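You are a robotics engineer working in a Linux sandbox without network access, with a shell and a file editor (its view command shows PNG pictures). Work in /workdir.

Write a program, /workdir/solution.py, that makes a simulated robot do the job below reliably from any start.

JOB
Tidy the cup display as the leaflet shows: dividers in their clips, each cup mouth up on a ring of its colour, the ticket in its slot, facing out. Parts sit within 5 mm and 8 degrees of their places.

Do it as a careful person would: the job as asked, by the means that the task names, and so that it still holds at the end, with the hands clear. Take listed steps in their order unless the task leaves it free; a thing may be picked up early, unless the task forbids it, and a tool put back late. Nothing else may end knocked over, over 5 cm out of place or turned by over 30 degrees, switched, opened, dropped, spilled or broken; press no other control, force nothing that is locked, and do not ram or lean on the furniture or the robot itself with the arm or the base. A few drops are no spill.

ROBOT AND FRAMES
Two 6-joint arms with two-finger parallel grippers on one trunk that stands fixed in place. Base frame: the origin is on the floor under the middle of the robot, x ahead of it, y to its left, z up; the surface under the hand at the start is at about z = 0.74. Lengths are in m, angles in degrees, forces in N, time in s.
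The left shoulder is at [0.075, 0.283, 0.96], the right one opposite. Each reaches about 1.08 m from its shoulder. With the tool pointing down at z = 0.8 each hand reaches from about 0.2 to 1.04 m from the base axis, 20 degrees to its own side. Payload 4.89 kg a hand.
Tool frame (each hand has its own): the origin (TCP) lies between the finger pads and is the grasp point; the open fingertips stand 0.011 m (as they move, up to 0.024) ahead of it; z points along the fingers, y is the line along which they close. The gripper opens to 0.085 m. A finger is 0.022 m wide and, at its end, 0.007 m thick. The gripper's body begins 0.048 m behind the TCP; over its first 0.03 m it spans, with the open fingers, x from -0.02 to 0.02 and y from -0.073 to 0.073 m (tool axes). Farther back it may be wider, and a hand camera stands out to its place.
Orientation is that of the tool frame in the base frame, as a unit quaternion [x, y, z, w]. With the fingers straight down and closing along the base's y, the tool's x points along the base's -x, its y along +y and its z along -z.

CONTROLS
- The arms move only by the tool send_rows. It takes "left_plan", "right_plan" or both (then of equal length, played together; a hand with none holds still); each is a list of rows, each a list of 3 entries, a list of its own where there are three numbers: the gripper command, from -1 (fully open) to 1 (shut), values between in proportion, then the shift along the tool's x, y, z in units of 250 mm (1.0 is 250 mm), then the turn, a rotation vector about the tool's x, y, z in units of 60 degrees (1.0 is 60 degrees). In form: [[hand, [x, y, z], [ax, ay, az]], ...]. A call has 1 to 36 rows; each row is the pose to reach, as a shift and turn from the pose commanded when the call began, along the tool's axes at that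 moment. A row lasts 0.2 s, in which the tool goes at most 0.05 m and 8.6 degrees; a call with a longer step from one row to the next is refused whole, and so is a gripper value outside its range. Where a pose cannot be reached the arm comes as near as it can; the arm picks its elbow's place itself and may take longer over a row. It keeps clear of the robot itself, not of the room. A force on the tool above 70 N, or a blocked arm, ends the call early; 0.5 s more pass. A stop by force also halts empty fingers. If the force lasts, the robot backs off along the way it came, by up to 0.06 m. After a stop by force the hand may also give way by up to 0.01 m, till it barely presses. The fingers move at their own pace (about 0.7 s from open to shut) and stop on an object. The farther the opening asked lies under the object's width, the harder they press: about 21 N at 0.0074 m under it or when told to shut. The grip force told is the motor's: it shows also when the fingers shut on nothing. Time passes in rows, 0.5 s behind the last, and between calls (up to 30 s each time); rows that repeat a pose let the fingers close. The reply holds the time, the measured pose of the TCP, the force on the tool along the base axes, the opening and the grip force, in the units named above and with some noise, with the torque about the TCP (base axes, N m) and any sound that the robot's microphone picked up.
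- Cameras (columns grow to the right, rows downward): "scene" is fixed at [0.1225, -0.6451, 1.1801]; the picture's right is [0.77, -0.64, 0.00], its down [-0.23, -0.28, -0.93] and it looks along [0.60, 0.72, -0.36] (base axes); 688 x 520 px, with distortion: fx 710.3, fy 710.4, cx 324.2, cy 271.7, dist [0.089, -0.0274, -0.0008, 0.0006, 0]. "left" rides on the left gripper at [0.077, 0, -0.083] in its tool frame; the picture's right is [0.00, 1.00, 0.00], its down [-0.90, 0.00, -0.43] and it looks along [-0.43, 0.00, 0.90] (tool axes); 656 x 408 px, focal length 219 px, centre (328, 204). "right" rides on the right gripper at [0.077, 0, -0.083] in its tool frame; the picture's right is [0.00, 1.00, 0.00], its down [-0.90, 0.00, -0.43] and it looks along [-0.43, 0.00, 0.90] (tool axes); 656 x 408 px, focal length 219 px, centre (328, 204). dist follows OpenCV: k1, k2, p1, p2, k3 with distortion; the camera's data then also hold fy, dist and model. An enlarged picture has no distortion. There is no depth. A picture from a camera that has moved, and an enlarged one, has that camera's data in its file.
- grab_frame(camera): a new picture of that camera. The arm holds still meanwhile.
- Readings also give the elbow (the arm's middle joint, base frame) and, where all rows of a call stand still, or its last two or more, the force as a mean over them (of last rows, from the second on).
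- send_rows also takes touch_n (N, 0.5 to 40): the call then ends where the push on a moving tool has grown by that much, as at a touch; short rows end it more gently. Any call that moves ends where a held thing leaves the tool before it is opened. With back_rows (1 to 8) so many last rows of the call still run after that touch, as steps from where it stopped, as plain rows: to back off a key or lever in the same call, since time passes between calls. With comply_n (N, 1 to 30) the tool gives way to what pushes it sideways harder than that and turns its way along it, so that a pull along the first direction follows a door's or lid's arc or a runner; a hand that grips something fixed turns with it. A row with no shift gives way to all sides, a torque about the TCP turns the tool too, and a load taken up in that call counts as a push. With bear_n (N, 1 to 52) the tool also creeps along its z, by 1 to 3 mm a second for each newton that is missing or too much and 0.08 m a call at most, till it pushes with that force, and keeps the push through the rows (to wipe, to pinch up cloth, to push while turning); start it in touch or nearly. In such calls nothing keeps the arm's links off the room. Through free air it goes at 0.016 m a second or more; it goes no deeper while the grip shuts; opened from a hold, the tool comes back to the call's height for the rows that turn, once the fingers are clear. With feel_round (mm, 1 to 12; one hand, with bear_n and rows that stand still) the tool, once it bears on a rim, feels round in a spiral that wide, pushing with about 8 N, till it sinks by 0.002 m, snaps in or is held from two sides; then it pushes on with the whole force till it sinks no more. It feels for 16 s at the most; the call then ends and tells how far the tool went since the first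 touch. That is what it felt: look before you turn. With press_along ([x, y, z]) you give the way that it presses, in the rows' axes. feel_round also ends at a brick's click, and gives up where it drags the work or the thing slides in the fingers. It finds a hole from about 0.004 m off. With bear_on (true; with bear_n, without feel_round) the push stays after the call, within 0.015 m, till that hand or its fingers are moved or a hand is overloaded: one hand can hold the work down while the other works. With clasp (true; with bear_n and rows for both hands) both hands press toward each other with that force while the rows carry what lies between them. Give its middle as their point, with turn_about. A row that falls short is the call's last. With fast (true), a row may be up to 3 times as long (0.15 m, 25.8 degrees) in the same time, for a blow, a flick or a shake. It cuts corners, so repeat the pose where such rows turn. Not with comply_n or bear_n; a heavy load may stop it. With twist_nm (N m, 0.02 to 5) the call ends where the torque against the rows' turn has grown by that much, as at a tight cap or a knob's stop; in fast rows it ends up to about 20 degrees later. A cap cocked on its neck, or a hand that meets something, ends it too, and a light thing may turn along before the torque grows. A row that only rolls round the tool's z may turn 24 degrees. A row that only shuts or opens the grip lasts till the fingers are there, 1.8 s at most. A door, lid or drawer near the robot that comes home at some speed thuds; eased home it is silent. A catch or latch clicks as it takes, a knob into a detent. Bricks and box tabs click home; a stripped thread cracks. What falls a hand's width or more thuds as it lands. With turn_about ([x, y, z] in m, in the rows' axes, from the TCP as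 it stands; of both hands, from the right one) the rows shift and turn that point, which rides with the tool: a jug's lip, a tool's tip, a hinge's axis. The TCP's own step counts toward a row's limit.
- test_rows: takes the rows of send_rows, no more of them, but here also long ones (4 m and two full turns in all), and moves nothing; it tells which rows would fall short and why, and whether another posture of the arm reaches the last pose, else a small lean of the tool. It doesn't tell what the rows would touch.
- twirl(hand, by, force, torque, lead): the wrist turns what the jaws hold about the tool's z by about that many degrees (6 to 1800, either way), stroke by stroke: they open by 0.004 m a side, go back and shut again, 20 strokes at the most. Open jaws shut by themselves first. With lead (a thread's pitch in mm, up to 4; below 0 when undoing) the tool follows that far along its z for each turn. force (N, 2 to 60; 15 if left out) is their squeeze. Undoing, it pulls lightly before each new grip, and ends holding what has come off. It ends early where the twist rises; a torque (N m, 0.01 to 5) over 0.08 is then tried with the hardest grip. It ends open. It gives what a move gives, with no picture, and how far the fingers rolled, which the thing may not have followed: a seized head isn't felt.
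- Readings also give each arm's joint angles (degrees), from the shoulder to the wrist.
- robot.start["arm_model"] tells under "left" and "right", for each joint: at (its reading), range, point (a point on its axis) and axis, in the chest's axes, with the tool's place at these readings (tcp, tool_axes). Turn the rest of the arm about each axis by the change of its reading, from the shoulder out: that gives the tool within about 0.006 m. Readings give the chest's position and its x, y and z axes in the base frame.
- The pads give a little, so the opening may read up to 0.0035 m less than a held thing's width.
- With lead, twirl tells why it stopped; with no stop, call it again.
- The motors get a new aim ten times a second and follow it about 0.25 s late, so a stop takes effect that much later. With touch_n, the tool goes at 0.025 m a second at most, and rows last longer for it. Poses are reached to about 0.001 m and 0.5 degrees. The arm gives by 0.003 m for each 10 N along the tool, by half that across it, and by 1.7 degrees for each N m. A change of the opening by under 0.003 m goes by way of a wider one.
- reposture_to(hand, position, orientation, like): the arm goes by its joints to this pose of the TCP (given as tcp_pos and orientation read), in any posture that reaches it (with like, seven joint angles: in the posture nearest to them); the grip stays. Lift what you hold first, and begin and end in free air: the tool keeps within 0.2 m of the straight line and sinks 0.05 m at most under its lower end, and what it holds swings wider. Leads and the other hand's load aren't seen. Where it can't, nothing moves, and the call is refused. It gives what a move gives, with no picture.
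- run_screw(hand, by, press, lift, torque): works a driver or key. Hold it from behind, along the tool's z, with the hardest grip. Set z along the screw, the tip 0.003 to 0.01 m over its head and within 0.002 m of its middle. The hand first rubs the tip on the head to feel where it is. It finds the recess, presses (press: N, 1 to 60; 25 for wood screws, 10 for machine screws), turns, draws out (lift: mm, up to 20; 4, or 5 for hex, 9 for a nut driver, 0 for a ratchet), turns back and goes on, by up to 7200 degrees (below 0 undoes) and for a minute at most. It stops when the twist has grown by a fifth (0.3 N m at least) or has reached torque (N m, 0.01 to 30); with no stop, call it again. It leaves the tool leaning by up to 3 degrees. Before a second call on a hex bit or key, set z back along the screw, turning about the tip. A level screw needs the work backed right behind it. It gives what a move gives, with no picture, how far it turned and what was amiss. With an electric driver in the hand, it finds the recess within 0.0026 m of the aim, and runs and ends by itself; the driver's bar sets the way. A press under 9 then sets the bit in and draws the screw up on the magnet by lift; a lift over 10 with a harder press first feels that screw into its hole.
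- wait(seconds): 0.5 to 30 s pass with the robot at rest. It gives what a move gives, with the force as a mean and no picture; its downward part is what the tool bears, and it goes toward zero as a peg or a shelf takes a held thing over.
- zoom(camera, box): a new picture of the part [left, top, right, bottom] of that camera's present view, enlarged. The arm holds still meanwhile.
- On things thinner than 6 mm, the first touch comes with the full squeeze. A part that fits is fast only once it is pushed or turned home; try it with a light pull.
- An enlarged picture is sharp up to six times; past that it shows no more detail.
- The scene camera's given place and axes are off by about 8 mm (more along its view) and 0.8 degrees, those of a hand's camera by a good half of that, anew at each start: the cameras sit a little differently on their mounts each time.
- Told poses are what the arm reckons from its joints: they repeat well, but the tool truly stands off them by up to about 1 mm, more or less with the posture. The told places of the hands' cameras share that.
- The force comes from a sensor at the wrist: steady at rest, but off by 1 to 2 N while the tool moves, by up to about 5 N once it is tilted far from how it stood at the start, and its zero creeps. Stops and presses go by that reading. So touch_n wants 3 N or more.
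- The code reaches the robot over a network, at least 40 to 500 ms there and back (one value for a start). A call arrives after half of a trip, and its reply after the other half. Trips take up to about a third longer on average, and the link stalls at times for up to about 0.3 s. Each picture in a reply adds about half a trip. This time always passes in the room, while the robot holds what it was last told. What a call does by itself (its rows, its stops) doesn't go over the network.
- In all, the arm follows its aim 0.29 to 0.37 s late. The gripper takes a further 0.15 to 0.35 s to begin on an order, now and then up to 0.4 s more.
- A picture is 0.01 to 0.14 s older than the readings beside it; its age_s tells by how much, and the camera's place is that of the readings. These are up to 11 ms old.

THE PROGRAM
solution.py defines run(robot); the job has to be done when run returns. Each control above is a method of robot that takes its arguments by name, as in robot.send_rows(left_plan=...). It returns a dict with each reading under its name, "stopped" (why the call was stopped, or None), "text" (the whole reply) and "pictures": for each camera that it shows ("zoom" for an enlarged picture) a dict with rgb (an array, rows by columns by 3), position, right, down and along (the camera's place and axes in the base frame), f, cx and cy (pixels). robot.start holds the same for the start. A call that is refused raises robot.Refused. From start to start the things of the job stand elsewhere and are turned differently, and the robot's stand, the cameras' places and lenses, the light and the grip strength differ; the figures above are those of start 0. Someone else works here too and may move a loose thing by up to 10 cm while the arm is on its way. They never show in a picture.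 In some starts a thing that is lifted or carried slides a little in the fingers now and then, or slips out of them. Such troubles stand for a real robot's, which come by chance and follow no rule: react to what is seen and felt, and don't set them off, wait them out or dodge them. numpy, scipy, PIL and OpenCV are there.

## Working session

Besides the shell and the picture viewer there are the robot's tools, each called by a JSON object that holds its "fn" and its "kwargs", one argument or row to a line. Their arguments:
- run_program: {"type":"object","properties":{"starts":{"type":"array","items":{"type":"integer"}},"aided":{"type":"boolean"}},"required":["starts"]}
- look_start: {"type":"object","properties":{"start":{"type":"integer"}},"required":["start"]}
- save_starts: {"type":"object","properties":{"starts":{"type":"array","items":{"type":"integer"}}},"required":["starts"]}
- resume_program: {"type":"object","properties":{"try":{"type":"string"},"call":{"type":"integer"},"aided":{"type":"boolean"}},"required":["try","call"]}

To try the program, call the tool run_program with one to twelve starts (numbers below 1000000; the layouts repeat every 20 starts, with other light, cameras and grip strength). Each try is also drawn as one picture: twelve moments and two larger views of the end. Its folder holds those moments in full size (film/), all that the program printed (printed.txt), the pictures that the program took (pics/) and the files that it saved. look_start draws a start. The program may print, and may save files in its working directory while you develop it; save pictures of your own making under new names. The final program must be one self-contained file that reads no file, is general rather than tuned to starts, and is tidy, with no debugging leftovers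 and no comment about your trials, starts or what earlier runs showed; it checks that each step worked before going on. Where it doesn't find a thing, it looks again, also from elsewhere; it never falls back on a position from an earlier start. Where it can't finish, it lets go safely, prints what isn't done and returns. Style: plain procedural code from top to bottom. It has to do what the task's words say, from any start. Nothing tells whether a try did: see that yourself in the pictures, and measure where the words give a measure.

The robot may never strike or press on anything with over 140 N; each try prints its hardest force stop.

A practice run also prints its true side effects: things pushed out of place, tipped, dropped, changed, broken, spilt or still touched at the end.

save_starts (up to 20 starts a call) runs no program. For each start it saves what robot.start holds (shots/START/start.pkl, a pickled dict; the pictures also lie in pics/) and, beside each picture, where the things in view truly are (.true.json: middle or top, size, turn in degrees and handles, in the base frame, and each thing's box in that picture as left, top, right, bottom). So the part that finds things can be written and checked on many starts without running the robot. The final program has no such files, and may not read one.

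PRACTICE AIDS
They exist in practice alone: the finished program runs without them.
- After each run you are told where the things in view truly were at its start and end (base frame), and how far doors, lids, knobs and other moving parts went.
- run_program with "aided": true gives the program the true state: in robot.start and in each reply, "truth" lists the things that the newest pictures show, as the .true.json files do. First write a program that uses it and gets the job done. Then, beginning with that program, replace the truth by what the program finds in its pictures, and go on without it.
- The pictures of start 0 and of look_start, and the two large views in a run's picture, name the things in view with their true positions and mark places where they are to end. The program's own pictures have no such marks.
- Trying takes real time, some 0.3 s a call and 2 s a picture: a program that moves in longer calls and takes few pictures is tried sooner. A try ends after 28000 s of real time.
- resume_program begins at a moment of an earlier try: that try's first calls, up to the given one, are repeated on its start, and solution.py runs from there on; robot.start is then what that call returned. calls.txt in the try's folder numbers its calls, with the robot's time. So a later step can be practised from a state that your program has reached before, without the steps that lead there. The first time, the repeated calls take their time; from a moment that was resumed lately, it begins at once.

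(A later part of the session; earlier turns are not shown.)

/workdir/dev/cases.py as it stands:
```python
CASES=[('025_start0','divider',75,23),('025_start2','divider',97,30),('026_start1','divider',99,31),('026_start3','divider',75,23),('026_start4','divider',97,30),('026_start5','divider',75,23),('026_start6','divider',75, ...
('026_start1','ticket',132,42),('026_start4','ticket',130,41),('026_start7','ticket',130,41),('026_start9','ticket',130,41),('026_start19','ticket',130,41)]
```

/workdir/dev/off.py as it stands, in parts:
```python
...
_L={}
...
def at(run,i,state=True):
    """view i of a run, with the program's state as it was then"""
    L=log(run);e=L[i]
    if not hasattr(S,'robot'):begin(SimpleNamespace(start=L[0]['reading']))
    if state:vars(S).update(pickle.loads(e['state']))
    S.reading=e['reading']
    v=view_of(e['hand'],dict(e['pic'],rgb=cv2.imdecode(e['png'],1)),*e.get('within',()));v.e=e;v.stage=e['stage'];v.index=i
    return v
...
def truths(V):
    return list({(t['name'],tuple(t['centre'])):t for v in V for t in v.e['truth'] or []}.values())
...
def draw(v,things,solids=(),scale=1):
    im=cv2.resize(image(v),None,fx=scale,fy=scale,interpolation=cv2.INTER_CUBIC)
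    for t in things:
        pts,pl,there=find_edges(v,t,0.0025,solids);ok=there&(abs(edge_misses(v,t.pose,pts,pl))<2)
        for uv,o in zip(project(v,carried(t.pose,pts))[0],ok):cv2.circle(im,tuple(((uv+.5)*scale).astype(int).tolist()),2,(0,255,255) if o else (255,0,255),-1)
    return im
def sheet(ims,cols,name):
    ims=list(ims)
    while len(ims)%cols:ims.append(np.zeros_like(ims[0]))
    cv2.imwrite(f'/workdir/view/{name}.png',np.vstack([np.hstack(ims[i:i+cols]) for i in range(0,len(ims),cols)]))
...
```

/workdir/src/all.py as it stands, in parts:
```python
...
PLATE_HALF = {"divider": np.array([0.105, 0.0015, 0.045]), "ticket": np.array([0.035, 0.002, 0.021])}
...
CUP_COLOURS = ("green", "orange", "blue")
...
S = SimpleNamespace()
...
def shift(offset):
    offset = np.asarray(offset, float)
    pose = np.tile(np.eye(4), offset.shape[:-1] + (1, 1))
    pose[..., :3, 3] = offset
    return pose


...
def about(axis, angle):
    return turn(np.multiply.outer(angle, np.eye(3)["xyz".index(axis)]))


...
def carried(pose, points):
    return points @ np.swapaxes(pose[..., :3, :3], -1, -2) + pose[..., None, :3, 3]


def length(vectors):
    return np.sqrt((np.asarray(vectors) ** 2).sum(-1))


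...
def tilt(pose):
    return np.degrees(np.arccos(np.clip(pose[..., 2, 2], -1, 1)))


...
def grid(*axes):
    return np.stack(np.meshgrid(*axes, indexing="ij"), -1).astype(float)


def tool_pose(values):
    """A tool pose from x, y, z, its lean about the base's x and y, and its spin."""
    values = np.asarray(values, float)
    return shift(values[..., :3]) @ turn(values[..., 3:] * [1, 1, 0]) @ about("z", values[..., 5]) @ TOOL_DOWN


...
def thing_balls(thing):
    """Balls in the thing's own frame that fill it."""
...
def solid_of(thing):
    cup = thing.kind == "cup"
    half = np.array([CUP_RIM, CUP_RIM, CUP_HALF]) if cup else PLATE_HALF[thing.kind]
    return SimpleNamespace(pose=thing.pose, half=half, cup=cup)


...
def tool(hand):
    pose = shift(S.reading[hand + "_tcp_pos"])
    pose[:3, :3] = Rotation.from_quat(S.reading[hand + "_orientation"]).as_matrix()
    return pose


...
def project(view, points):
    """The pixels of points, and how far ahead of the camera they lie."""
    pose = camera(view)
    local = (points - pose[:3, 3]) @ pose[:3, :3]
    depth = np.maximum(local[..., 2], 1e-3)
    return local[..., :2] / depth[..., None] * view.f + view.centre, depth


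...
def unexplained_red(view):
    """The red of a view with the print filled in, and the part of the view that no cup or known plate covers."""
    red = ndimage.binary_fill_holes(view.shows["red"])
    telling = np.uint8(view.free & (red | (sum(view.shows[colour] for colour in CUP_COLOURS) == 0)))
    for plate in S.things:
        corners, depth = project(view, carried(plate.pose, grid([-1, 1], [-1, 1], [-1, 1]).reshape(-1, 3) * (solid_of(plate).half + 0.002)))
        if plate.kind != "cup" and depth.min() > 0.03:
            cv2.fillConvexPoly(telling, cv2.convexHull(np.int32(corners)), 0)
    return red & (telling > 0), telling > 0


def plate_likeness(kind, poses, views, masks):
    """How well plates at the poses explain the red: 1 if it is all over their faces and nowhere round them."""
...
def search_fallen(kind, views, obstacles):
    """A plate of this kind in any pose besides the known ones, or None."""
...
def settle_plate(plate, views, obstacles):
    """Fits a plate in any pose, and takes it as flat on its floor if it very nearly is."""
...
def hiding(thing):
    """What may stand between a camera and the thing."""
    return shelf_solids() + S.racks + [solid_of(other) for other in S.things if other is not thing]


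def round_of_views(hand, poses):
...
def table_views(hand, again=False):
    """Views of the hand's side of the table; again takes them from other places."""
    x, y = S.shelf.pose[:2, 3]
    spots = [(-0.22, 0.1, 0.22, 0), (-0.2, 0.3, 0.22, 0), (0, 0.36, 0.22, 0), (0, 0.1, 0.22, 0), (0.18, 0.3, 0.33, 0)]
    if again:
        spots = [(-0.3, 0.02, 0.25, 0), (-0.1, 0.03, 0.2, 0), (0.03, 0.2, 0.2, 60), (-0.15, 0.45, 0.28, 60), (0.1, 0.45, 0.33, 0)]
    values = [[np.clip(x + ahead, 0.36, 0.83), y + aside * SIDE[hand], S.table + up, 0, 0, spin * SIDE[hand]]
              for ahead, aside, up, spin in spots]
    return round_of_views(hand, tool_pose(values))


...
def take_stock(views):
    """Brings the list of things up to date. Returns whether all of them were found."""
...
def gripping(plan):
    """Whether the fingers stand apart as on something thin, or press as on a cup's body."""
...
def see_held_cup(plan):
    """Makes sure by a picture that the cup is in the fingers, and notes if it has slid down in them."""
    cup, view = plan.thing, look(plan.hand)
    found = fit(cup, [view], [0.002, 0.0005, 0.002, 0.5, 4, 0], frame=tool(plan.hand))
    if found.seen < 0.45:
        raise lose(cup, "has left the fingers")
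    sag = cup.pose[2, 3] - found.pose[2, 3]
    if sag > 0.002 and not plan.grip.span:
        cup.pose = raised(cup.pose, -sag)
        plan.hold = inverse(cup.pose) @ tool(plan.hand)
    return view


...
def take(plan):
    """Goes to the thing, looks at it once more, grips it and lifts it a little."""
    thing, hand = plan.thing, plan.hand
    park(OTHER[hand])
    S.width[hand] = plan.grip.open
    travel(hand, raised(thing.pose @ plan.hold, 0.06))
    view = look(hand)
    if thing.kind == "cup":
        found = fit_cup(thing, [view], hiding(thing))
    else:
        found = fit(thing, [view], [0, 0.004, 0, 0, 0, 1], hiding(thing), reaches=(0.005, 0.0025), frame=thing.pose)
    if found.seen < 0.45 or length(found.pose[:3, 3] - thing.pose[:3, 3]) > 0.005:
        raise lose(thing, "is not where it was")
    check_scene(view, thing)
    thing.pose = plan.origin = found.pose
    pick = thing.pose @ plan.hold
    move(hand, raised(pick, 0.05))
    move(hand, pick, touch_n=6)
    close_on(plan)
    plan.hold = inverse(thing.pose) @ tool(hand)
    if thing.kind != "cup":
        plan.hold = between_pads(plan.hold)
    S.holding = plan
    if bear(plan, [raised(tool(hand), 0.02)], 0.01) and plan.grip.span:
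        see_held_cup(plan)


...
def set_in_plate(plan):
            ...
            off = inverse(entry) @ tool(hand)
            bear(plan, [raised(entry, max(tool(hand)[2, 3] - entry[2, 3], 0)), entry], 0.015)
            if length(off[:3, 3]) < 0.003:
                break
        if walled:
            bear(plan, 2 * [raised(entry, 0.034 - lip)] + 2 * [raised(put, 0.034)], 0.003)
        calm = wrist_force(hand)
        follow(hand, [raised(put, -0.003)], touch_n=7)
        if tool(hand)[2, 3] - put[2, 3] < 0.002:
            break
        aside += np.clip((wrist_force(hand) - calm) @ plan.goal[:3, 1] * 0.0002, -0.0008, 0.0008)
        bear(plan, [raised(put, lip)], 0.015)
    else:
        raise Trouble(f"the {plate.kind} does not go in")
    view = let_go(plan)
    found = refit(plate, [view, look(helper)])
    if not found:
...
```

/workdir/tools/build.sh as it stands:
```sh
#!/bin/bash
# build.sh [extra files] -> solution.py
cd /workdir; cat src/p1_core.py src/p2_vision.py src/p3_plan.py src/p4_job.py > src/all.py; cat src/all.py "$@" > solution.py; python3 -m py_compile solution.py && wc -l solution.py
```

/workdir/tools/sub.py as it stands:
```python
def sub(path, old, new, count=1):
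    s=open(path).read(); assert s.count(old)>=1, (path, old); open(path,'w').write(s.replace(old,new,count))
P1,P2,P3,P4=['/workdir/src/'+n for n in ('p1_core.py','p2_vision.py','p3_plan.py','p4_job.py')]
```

View /workdir/view/a.png

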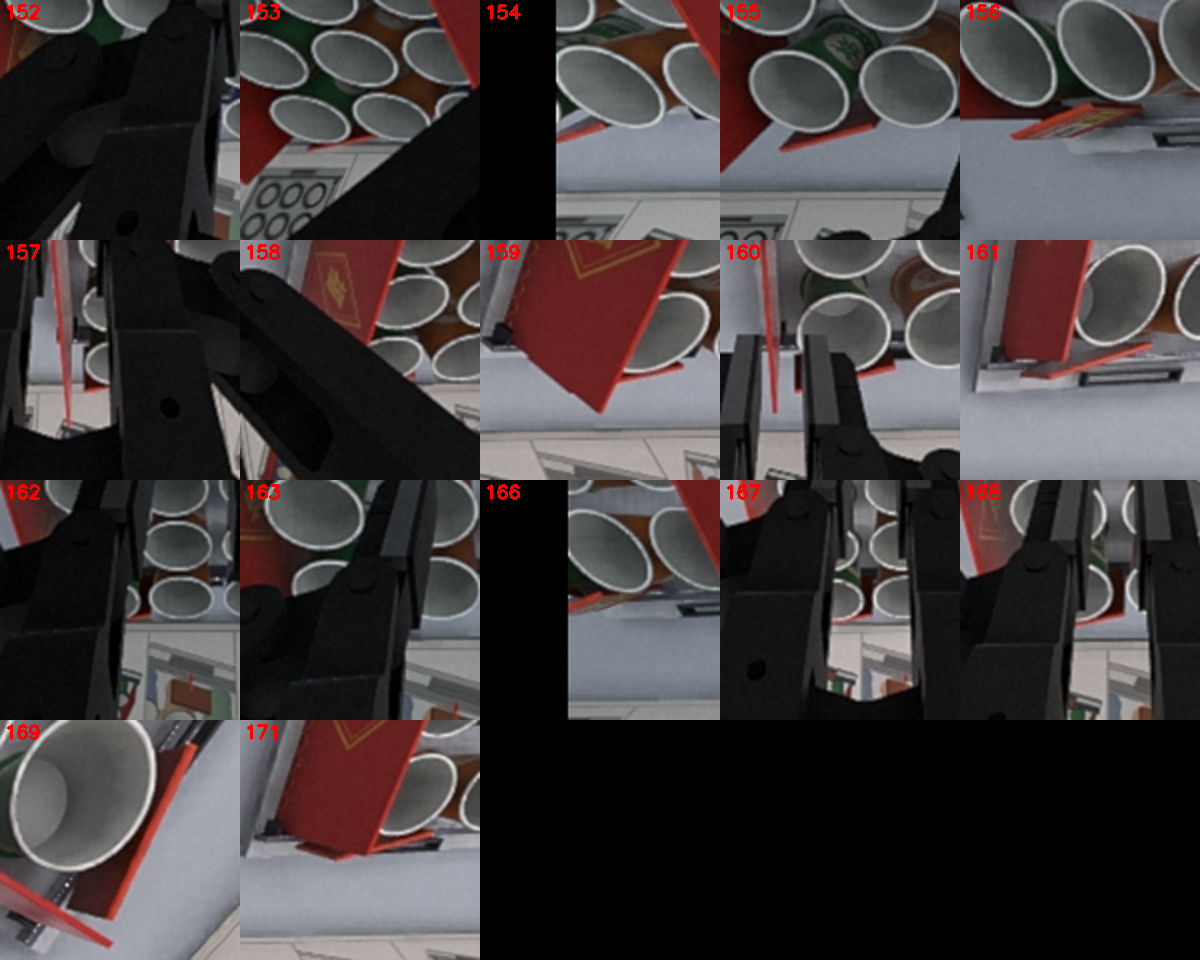

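```bash
cd /workdir; cat > /tmp/e5.py <<'E'
import sys; sys.path.insert(0,'/workdir/tools')
from sub import *
sub(P4,'''    """Makes sure by a picture that the cup is in the fingers, and notes if it has slid down in them."""''','''    """Makes sure by sight or else by feel that the cup is in the fingers, and notes if it has slid down in them."""''')
sub(P4,'''0.5, 4, 0], frame=tool(plan.hand))
    if found.seen < 0.45:
''','''0.5, 4, 0], hiding(cup), frame=tool(plan.hand))
    if found.seen < 0.45 and not gripping(plan):
''')
sub(P4,'    if sag > 0.002 and not plan.grip.span:','    if found.seen > 0.45 and sag > 0.002 and not plan.grip.span:')
sub(P4,'''    if found.seen < 0.45 or length(found.pose[:3, 3] - thing.pose[:3, 3]) > 0.005:
''','''    if found.expected < 20:
        found = thing
    elif found.seen < 0.45 or length(found.pose[:3, 3] - thing.pose[:3, 3]) > 0.005:
''')
sub(P4,'if tool(hand)[2, 3] - put[2, 3] < 0.002:','if tool(hand)[2, 3] - put[2, 3] < 0.0055:')
sub(P4,'''              for ahead, aside, up, spin in spots]
    return round_of_views(hand, tool_pose(values))''','''              for ahead, aside, up, spin in spots]
    astray = S.chance.uniform(-1, 1, (len(spots), 6)) * [0.04, 0.06, 0, 12, 12, 45] * (again and S.setbacks > 1)
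    return round_of_views(hand, tool_pose(values + astray))''')
sub(P2,'''    telling = np.uint8(view.free & (red | (sum(view.shows[colour] for colour in CUP_COLOURS) == 0)))
    for plate in S.things:
        corners, depth = project(view, carried(plate.pose, grid([-1, 1], [-1, 1], [-1, 1]).reshape(-1, 3) * (solid_of(plate).half + 0.002)))
        if plate.kind != "cup" and depth.min() > 0.03:
            cv2.fillConvexPoly(telling, cv2.convexHull(np.int32(corners)), 0)
    return red & (telling > 0), telling > 0
''','''    cups, plates = sum(view.shows[colour] for colour in CUP_COLOURS), np.zeros(red.shape, np.uint8)
    for thing in S.things:
        if thing.kind == "cup":
            cover, points = cups, thing_balls(thing)[:, :3] * 1.15
        else:
            cover, points = plates, grid([-1, 1], [-1, 1], [-1, 1]).reshape(-1, 3) * (PLATE_HALF[thing.kind] + 0.002)
        corners, depth = project(view, carried(thing.pose, points))
        if depth.min() > 0.03:
            cv2.fillConvexPoly(cover, cv2.convexHull(np.int32(corners)), 1)
    telling = view.free & (plates == 0) & (red | (cups == 0))
    return red & telling, telling
''')
E
python3 /tmp/e5.py; tools/build.sh; cd dev; cat > t22.py <<'E'
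from off import *
from cases import CASES
for run,kind,call,i in [('032_start119','ticket',0,152),('032_start119','ticket',0,162),('032_start107','ticket',0,130),('032_start107','ticket',0,143),('032_start102','ticket',0,133)]+CASES:
    V=[at(run,k) for k in range(i,i+10)]
    for t in S.things:
        if t.kind!='cup': t.read=True
    t0=time.time(); old=list(S.things); take_stock(V)
    new=[t for t in S.things if t.kind==kind and not any(t is o for o in old)]
    T=[t for t in truths(V) if kind in t['name']]
    print(run,kind,len(S.things),[(round(p.seen,2),round(tilt(p.pose)),min((round(length(p.pose[:3,3]-t['centre'])*1000,1),t['tilt']) for t in T)) for p in new],round(time.time()-t0),flush=True)
    import off; off._L.clear()
E
python3 t22.py | sed 's/np.float64//g'
```

```text
1933 solution.py
032_start119 ticket 12 [((0.7), 62, ((19.4), 0))] 4
032_start119 ticket 12 [((0.77), 24, ((13.1), 0))] 4
032_start107 ticket 12 [((0.97), 90, ((1.1), 90))] 4
032_start107 ticket 12 [((0.98), 90, ((0.6), 90))] 4
032_start102 ticket 12 [((0.92), 90, ((0.6), 90))] 4
025_start0 divider 12 [((0.98), 90, ((0.6), 90))] 4
025_start2 divider 12 [((0.91), 90, ((1.6), 90))] 4
026_start1 divider 12 [((0.86), 72, ((0.7), 108))] 4
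026_start3 divider 11 [((0.93), 114, ((0.4), 67))] 6
026_start4 divider 12 [((0.98), 91, ((0.8), 90))] 4
026_start5 divider 12 [((0.91), 83, ((0.9), 84))] 4
026_start6 divider 12 [((0.96), 4, ((1.2), 5))] 4
026_start7 divider 12 [((0.87), 85, ((1.8), 97))] 4
026_start8 divider 12 [((0.98), 110, ((0.4), 71))] 4
026_start9 divider 12 [((0.93), 85, ((1.8), 85))] 5
026_start10 divider 12 [((0.81), 86, ((0.5), 86))] 5
026_start19 divider 12 [((0.99), 91, ((0.3), 90))] 4
026_start1 ticket 12 [((0.94), 106, ((0.3), 76))] 5
026_start4 ticket 12 [((0.96), 70, ((1.3), 71))] 5
026_start7 ticket 12 [((0.82), 2, ((2.6), 0))] 5
026_start9 ticket 12 [((0.74), 90, ((1.0), 90))] 6
026_start19 ticket 12 [((0.82), 96, ((0.5), 90))] 5
```

```bash
cd /workdir/dev; cat > t23.py <<'E'
from off import *
for i in (152,162):
    V=[at('032_start119',k) for k in range(i,i+10)]
    masks=[unexplained_red(v) for v in V]
    true=shift([0.706,-0.036,0.789])@about('z',107)
    t=settle_plate(SimpleNamespace(kind='ticket',pose=true,read=False),V,hiding(None))
    print('true',plate_likeness('ticket',np.array([true,t.pose]),V,masks),t.seen,t.expected,t.pose[:3,3])
    for k in range(4):
        p=search_fallen('ticket',V,hiding(None))
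        print(p and (plate_likeness('ticket',p.pose[None],V,masks),p.seen,p.expected,p.pose[:3,3],tilt(p.pose)))
    if i==152:
        ims=[]
        for v,(red,tel) in zip(V,masks):
            im=draw(v,[t]); im[~tel]//=3; im[red]=(0,0,255)
            u,w=project(v,true[:3,3])[0].round().astype(int)
            if 0<u<656 and 0<w<408: ims.append(cv2.resize(np.pad(im,((60,60),(60,60),(0,0)))[w:w+120,u:u+120],None,fx=2,fy=2))
        sheet(ims,5,'a')
E
python3 t23.py | sed 's/np.float64//g'
```

```text
true [0.332 0.308] 0.9444444444444444 216 [ 0.706 -0.035  0.789]
(array([0.596]), (0.7105263157894737), 190, array([ 0.69 , -0.04 ,  0.799]), (59.86179944806756))
(array([0.549]), (0.7258064516129032), 186, array([ 0.691, -0.04 ,  0.797]), (53.55671198648464))
(array([0.585]), (0.6947368421052632), 190, array([ 0.691, -0.04 ,  0.797]), (54.457420397754035))
(array([0.535]), (0.7391304347826086), 184, array([ 0.692, -0.04 ,  0.796]), (49.974733783406066))
true [0.538 0.484] 0.9224137931034483 116 [ 0.706 -0.035  0.788]
None
(array([0.397]), (0.8289473684210527), 76, array([ 0.701, -0.047,  0.791]), (21.430865735118772))
(array([0.516]), (0.6504854368932039), 103, array([ 0.694, -0.042,  0.795]), (72.94948154385231))
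(array([0.526]), (0.638095238095238), 105, array([ 0.694, -0.042,  0.794]), (73.87185176511151))
```

View /workdir/view/a.png

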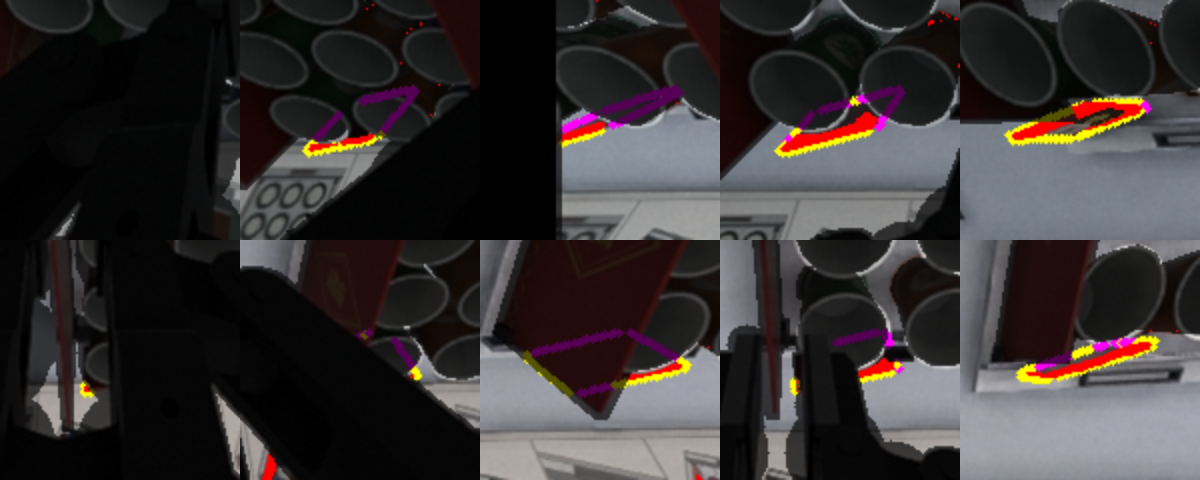

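```bash
cd /workdir && wc -l src/*.py solution.py && ls tools dev && cat src/p1_core.py
```

```text
  1933 src/all.py
   339 src/p1_core.py
   488 src/p2_vision.py
   418 src/p3_plan.py
   688 src/p4_job.py
  1933 solution.py
  5799 total
dev:
cal0.npy
cal0.py
cal1.py
cal2.py
cal_left0.npy
cal_left1.npy
cal_right0.npy
cal_right1.npy
case.json
cases.py
cupdim.py
dev
dry.py
fallen.py
held.pkl
inject.py
inject_cfg.py
lib0.py
mc.py
mount.py
off.py
outline.py
rect.py
resume.py
run_case.py
run_drop.py
run_full.py
run_grip.py
run_grip2.py
run_ins.py
run_soft.py
run_survey.py
runs
spies.py
story.py
t1.py
t10.py
t11.py
t12.py
t13.py
t14.py
t15.py
t16.py
t17.py
t18.py
t19.py
t2.py
t20.py
t21.py
t22.py
t23.py
t3.py
t4.py
t5.py
t6.py
t7.py
t8.py
t9.py
t_dead.py
t_find.py
t_held.py
t_holder.py
t_pinch.py
t_plan.py
t_rack.py
t_ring.py
t_shelf.py
t_slide.py
t_sq.py
t_x.py
wrap.py

tools:
build.sh
case.sh
dev.sh
lint.py
mont.py
n.sh
sub.py
summ.py
"""Tidies the cup display: dividers into their clips, cups onto their rings, ticket into its slot.

Everything is found with the hands' cameras. Poses are 4 x 4 matrices, lengths are in m and
angles in degrees.
"""
from itertools import product
from types import SimpleNamespace

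import cv2
import numpy as np
from scipy import ndimage
from scipy.optimize import least_squares, minimize
from scipy.spatial.transform import Rotation

# The robot.
SIDE = {"left": 1, "right": -1}
OTHER = {"left": "right", "right": "left"}
ARM_BASE = np.array([0.06, 0.42, 0.96])
UPPER_ARM, FOREARM, WRIST_ASIDE, WRIST_AHEAD, HAND_LENGTH = 0.425, 0.392, 0.134, 0.1, 0.242
JOINT_RANGE = np.array([[-100, 100], [-70, 100], [14, 155], [-40, 220], [22, 158], [-168, 168]])
TRUNK_FRONT = 0.23
OPEN, FINGER_WIDTH = 0.085, 0.022
CAMERA = np.array([[0, -0.9026, -0.4305, 0.077], [1, 0, 0, 0], [0, -0.4305, 0.9026, -0.083], [0, 0, 0, 1]])

# The shelf, from its middle ring: x toward its back wall, y to the left, z up from its floor.
FLOOR = 0.012
RINGS = np.array([[x, y, 0] for x in (0.067, 0, -0.067) for y in (0.067, -0.067, 0)])
RING_RADII = (0.0216, 0.0250)
CLIP_Y = 0.1105
SLOT_X, SLOT_DEPTH = -0.122, 0.010
SHELF_PARTS = [([-0.131, -0.125, -FLOOR], [0.1115, 0.125, 0]),
               ([-0.112, -0.125, 0], [-0.107, 0.125, 0.018]),
               ([0.1065, -0.125, 0], [0.1115, 0.125, 0.040]),
               ([-0.129, -0.038, 0], [-0.116, 0.038, 0.010]),
               *(([x, y - 0.006, 0], [x + 0.013, y + 0.006, z]) for x, z in ((-0.107, 0.016), (0.0935, 0.03)) for y in (CLIP_Y, -CLIP_Y))]

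# The parts, from their middles. A cup's z points to its mouth, a plate's y across its faces.
CUP_HALF, CUP_FOOT, CUP_RIM, CUP_SLOPE = 0.0315, 0.0208, 0.0285, 5.7
CUP_PRINT = (-0.025, 0.029)
CUP_LYING = (83, 0.025)
PLATE_HALF = {"divider": np.array([0.105, 0.0015, 0.045]), "ticket": np.array([0.035, 0.002, 0.021])}
PLATE_COUNT = {"divider": 2, "ticket": 1}
PRINT_LINE = {"divider": (-0.039, 0.010), "ticket": (0.0135, 0.022)}
RACK_FLOOR = 0.006
LEAFLET_WIDTH, LEAFLET_LENGTH = 0.42, 0.31
HUES = {"red": (0, 15), "orange": (27, 12), "green": (130, 40), "blue": (220, 28)}
CUP_COLOURS = ("green", "orange", "blue")

UP = np.array([0, 0, 1.0])
TOOL_DOWN = np.diag([-1.0, 1, -1, 1])
BACK = np.array([[1, 0, 0, 0], [0, 1, 0, 0], [0, 0, 1, -0.14], [0, 0, 0, 1]])

S = SimpleNamespace()


class Trouble(Exception):
    """A step did not go as planned."""


# ---------------------------------------------------------------- poses

def shift(offset):
    offset = np.asarray(offset, float)
    pose = np.tile(np.eye(4), offset.shape[:-1] + (1, 1))
    pose[..., :3, 3] = offset
    return pose


def turn(vector):
    vector = np.asarray(vector, float)
    pose = np.tile(np.eye(4), vector.shape[:-1] + (1, 1))
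    matrices = Rotation.from_rotvec(vector.reshape(-1, 3), degrees=True).as_matrix()
    pose[..., :3, :3] = matrices.reshape(vector.shape + (3,))
    return pose


def about(axis, angle):
    return turn(np.multiply.outer(angle, np.eye(3)["xyz".index(axis)]))


def raised(pose, height):
    return shift(np.multiply.outer(height, UP)) @ pose


def inverse(pose):
    return np.linalg.inv(pose)


def rotation_of(pose):
    return Rotation.from_matrix(pose[..., :3, :3]).as_rotvec(degrees=True)


def carried(pose, points):
    return points @ np.swapaxes(pose[..., :3, :3], -1, -2) + pose[..., None, :3, 3]


def length(vectors):
    return np.sqrt((np.asarray(vectors) ** 2).sum(-1))


def unit(vectors):
    return vectors / (length(vectors)[..., None] + 1e-12)


def heading(vectors):
    return np.degrees(np.arctan2(vectors[..., 1], vectors[..., 0]))


def toward(angle):
    angle = np.radians(angle)
    return np.stack([np.cos(angle), np.sin(angle), np.zeros_like(angle)], -1)


def tilt(pose):
    return np.degrees(np.arccos(np.clip(pose[..., 2, 2], -1, 1)))


def wrapped(angle):
    return (angle + 180) % 360 - 180


def grid(*axes):
    return np.stack(np.meshgrid(*axes, indexing="ij"), -1).astype(float)


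def tool_pose(values):
    """A tool pose from x, y, z, its lean about the base's x and y, and its spin."""
    values = np.asarray(values, float)
    return shift(values[..., :3]) @ turn(values[..., 3:] * [1, 1, 0]) @ about("z", values[..., 5]) @ TOOL_DOWN


def tool_values(pose):
    upright = pose @ TOOL_DOWN
    lean = unit(np.cross(UP, upright[:3, 2])) * tilt(upright)
    return np.r_[pose[:3, 3], lean[:2], heading((turn(-lean) @ upright)[:3, 0])]


# ---------------------------------------------------------------- the arms and the room they need

def posture(hand, poses):
    """The six joint angles and the corners of the arm, from the wrist to the shoulder."""
    side = SIDE[hand]
    base = ARM_BASE * [1, side, 1]
    tool_x, tool_z = poses[..., :3, 0], poses[..., :3, 2]
    wrist = poses[..., :3, 3] - HAND_LENGTH * tool_z
    out = np.maximum(length((wrist - base)[..., :2]), WRIST_ASIDE + 0.01)
    swing = heading(wrist - base) + side * np.degrees(np.arcsin(WRIST_ASIDE / out))
    ahead, aside = toward(swing), toward(swing + 90)
    axis = unit(np.cross(tool_z, aside))
    knuckle = wrist - WRIST_AHEAD * axis
    far, high = ((knuckle - base) * ahead).sum(-1), knuckle[..., 2] - base[2]
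    bend = np.arccos(np.clip((far ** 2 + high ** 2 - UPPER_ARM ** 2 - FOREARM ** 2) / (2 * UPPER_ARM * FOREARM), -1, 1))
    lift = np.arctan2(far, high) - np.arctan2(FOREARM * np.sin(bend), UPPER_ARM + FOREARM * np.cos(bend))
    pitch = np.arctan2(-axis[..., 2], (axis * ahead).sum(-1))
    yaw = np.arccos(np.clip((tool_z * aside).sum(-1), -1, 1))
    roll = np.arctan2((np.cross(axis, tool_x) * tool_z).sum(-1), -(tool_x * axis).sum(-1))
    angles = np.degrees(np.stack([-np.radians(swing), lift, bend, lift + bend - pitch, yaw, roll], -1))
    elbow = base + UPPER_ARM * (np.sin(lift)[..., None] * ahead + np.cos(lift)[..., None] * UP)
    inward = -side * WRIST_ASIDE * aside
    corners = [wrist, knuckle, knuckle - inward, elbow, elbow + inward, base + inward]
    return angles, np.stack(corners, -2)


def tool_at(hand, angles):
    """The tool's pose at these joint angles."""
    swing, lift, bend, pitch, yaw, roll = np.moveaxis(angles, -1, 0)
    arm = shift(ARM_BASE * [1, SIDE[hand], 1]) @ about("z", -swing) @ about("y", lift) @ shift(UPPER_ARM * UP) @ about("y", bend)
    wrist = arm @ shift([0, -SIDE[hand] * WRIST_ASIDE, FOREARM]) @ about("y", -pitch) @ shift([WRIST_AHEAD, 0, 0])
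    return wrist @ about("x", 90 - yaw) @ TOOL_DOWN @ about("z", -roll) @ shift(HAND_LENGTH * UP)


def reaches(hand, poses, spare=0):
    angles, corners = posture(hand, poses)
    in_range = ((angles > JOINT_RANGE[:, 0] + spare) & (angles < JOINT_RANGE[:, 1] - spare)).all(-1)
    return in_range & (corners[..., :2, 0].min(-1) > TRUNK_FRONT)


def finger_tip(width):
    return np.sqrt(0.0575 ** 2 - (width / 2 - 0.006) ** 2) - 0.0332


def gripper_balls(width):
    """Balls (x, y, z, radius) in the tool frame that fill the gripper."""
    half, tip = width / 2, finger_tip(width)
    knob = np.array([half + 0.026, tip - 0.051])
    elbow = np.array([np.interp(width, [0, 0.05, OPEN], [0.057, 0.064, 0.065]), -0.063 - 0.28 * width])
    pivot = np.array([half + 0.005, tip - 0.046])
    finger = [[x, half + 0.0035, tip - z, 0.0037] for x in (-0.0078, 0, 0.0078) for z in np.linspace(0.0035, 0.034, 5)]
    finger += [[x, half + 0.0085, tip - z, 0.0044] for x in (-0.0035, 0.0035) for z in np.linspace(0.011, 0.039, 4)]
    for x in (-1, 1):
        finger += [[x * 0.0075, *point, 0.0068] for point in np.linspace(knob, elbow, 4)]
        finger += [[x * 0.006, *(knob + pivot) / 2, 0.007]]
        finger += [[x * 0.0125, *point, 0.0075] for point in np.linspace(pivot, [0.012, -0.078], 4)]
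    finger += [[0, 0.012, -0.068, 0.021], [0, 0.03, -0.085, 0.02]]
    body = [[0, 0, -z, 0.043] for z in np.linspace(0.125, 0.2, 4)]
    body += [[-0.04, 0, -0.095, 0.021], [-0.04, 0, -0.115, 0.021], [0.081, 0, -0.099, 0.021], [0.055, 0, -0.114, 0.016]]
    return np.vstack([finger, np.array(finger) * [1, -1, 1, 1], body])


def placed(poses, balls):
    centres = carried(poses, balls[:, :3])
    return np.concatenate([centres, np.broadcast_to(balls[:, 3:], centres.shape[:-1] + (1,))], -1)


def arm_balls(hand, poses):
    corners = posture(hand, poses)[1]
    balls = []
    for link, shares, radius in ((0, (-0.1, 0.45), 0.06), (1, (-0.1,), 0.068), (1, (0.45, 1.05), 0.078),
                                 (2, np.linspace(0.14, 1, 7), 0.06), (4, np.linspace(0, 1, 6), 0.075)):
        start, end = corners[..., link, None, :], corners[..., link + 1, None, :]
        centres = start + np.array(shares)[:, None] * (end - start)
        balls.append(np.concatenate([centres, np.full(centres.shape[:-1] + (1,), radius)], -1))
    return np.concatenate(balls, -2)


def robot_balls(hand, poses, width):
    return np.concatenate([placed(poses, gripper_balls(width)), arm_balls(hand, poses)], -2)


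def cup_radius(height):
    return CUP_FOOT + (height + CUP_HALF) * np.tan(np.radians(CUP_SLOPE))


def thing_balls(thing):
    """Balls in the thing's own frame that fill it."""
    if thing.kind == "cup":
        return np.array([[*(toward(angle) * (cup_radius(z) - 0.003) + z * UP), 0.004]
                         for z in (-0.0275, 0, 0.0275) for angle in range(0, 360, 30)])
    x, y, z = PLATE_HALF[thing.kind]
    spots = grid(np.linspace(y - x, x - y, int(x * 200)), [0], [y - z, 0, z - y]).reshape(-1, 3)
    return np.c_[spots, np.full(len(spots), y)]


def solid_box(pose, low, high):
    low, high = np.array(low), np.array(high)
    return SimpleNamespace(pose=pose @ shift((low + high) / 2), half=(high - low) / 2, cup=False)


def solid_of(thing):
    cup = thing.kind == "cup"
    half = np.array([CUP_RIM, CUP_RIM, CUP_HALF]) if cup else PLATE_HALF[thing.kind]
    return SimpleNamespace(pose=thing.pose, half=half, cup=cup)


def distance_to(solid, points):
    local = (points - solid.pose[:3, 3]) @ solid.pose[:3, :3]
    if solid.cup:
        wall = cup_radius(np.clip(local[..., 2], -CUP_HALF, CUP_HALF)) + 0.001
        beyond = np.stack([length(local[..., :2]) - wall, abs(local[..., 2]) - CUP_HALF], -1)
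    else:
        beyond = abs(local) - solid.half
    return length(np.maximum(beyond, 0)) + np.minimum(beyond.max(-1), 0)


def clearance(balls, solids, enough=0.05):
    """The least gap between each set of balls and the solids, counted up to enough."""
    flat = balls.reshape(-1, 4)
    gaps = np.full(len(flat), enough)
    bottom = flat[:, 2] - flat[:, 3]
    for solid in solids:
        extent = abs(solid.pose[:3, :3]) @ solid.half + enough
        near = np.flatnonzero(bottom < solid.pose[2, 3] + extent[2])
        for axis in (0, 1):
            near = near[abs(flat[near, axis] - solid.pose[axis, 3]) < extent[axis] + flat[near, 3]]
        gaps[near] = np.minimum(gaps[near], distance_to(solid, flat[near, :3]) - flat[near, 3])
    return gaps.reshape(balls.shape[:-1]).min(-1)


def gap_between(balls, others):
    balls, others = balls[..., None, :], others[..., None, :, :]
    return (length(balls[..., :3] - others[..., :3]) - balls[..., 3] - others[..., 3]).min((-1, -2))


def gap_between_arms(hand, poses, other_poses):
    hull = np.array([[0, 0, -0.02, 0.06], [0, 0, -0.08, 0.075], [0.07, 0, -0.1, 0.035], [0, 0, -0.17, 0.05]])
    return gap_between(*(np.concatenate([placed(at, hull), arm_balls(arm, at)], -2) for arm, at in ((hand, poses), (OTHER[hand], other_poses))))


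# ---------------------------------------------------------------- readings and moves

def tool(hand):
    pose = shift(S.reading[hand + "_tcp_pos"])
    pose[:3, :3] = Rotation.from_quat(S.reading[hand + "_orientation"]).as_matrix()
    return pose


def opening(hand):
    return S.reading[hand + "_gripper_width"]


def squeeze(hand):
    return S.reading[hand + "_gripper_force"]


def wrist_force(hand):
    return np.array(S.reading[hand + "_wrist_force"])


def send(hand, poses, **options):
    """One call through the poses. Returns why it was stopped, or None."""
    steps = inverse(tool(hand)) @ np.array(poses)
    command = float(np.clip(1 - 2 * S.width[hand] / OPEN, -1, 1))
    rows = [[command, (step[:3, 3] / 0.25).tolist(), (rotation_of(step) / 60).tolist()] for step in steps]
    S.reading = S.robot.send_rows(**{hand + "_plan": rows}, **options)
    return S.reading["stopped"]


def follow(hand, path, step=0.04, **options):
    """Takes the tool in straight legs through the poses. Returns why it was stopped, or None."""
    rows = [tool(hand)]
    for goal in path:
        start = rows[-1]
        leg = inverse(start) @ goal
        count = int(max(length(leg[:3, 3]) / step, length(rotation_of(leg)) / 7.5)) + 1
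        shares = np.arange(1, count + 1)[:, None] / count
        rows.extend(start @ shift(shares * leg[:3, 3]) @ turn(shares * rotation_of(leg)))
    rows = np.array(rows[1:])
    while len(rows):
        within = length(rotation_of(inverse(tool(hand)) @ rows[:34])) < 150
        count = int(np.cumprod(within).sum())
        stopped = send(hand, rows[:count], **options)
        if stopped:
            return stopped
        miss = inverse(tool(hand)) @ rows[count - 1]
        if length(miss[:3, 3]) > 0.009 or length(rotation_of(miss)) > 2:
            return "the arm fell short"
        rows = rows[count:]
    return None


def move(hand, *path, **options):
    stopped = follow(hand, path, **options)
    if stopped:
        raise Trouble(f"a move of the {hand} hand ended early ({stopped})")


def set_fingers(hand, width):
    S.width[hand] = width
    send(hand, [tool(hand)] * 2)
```

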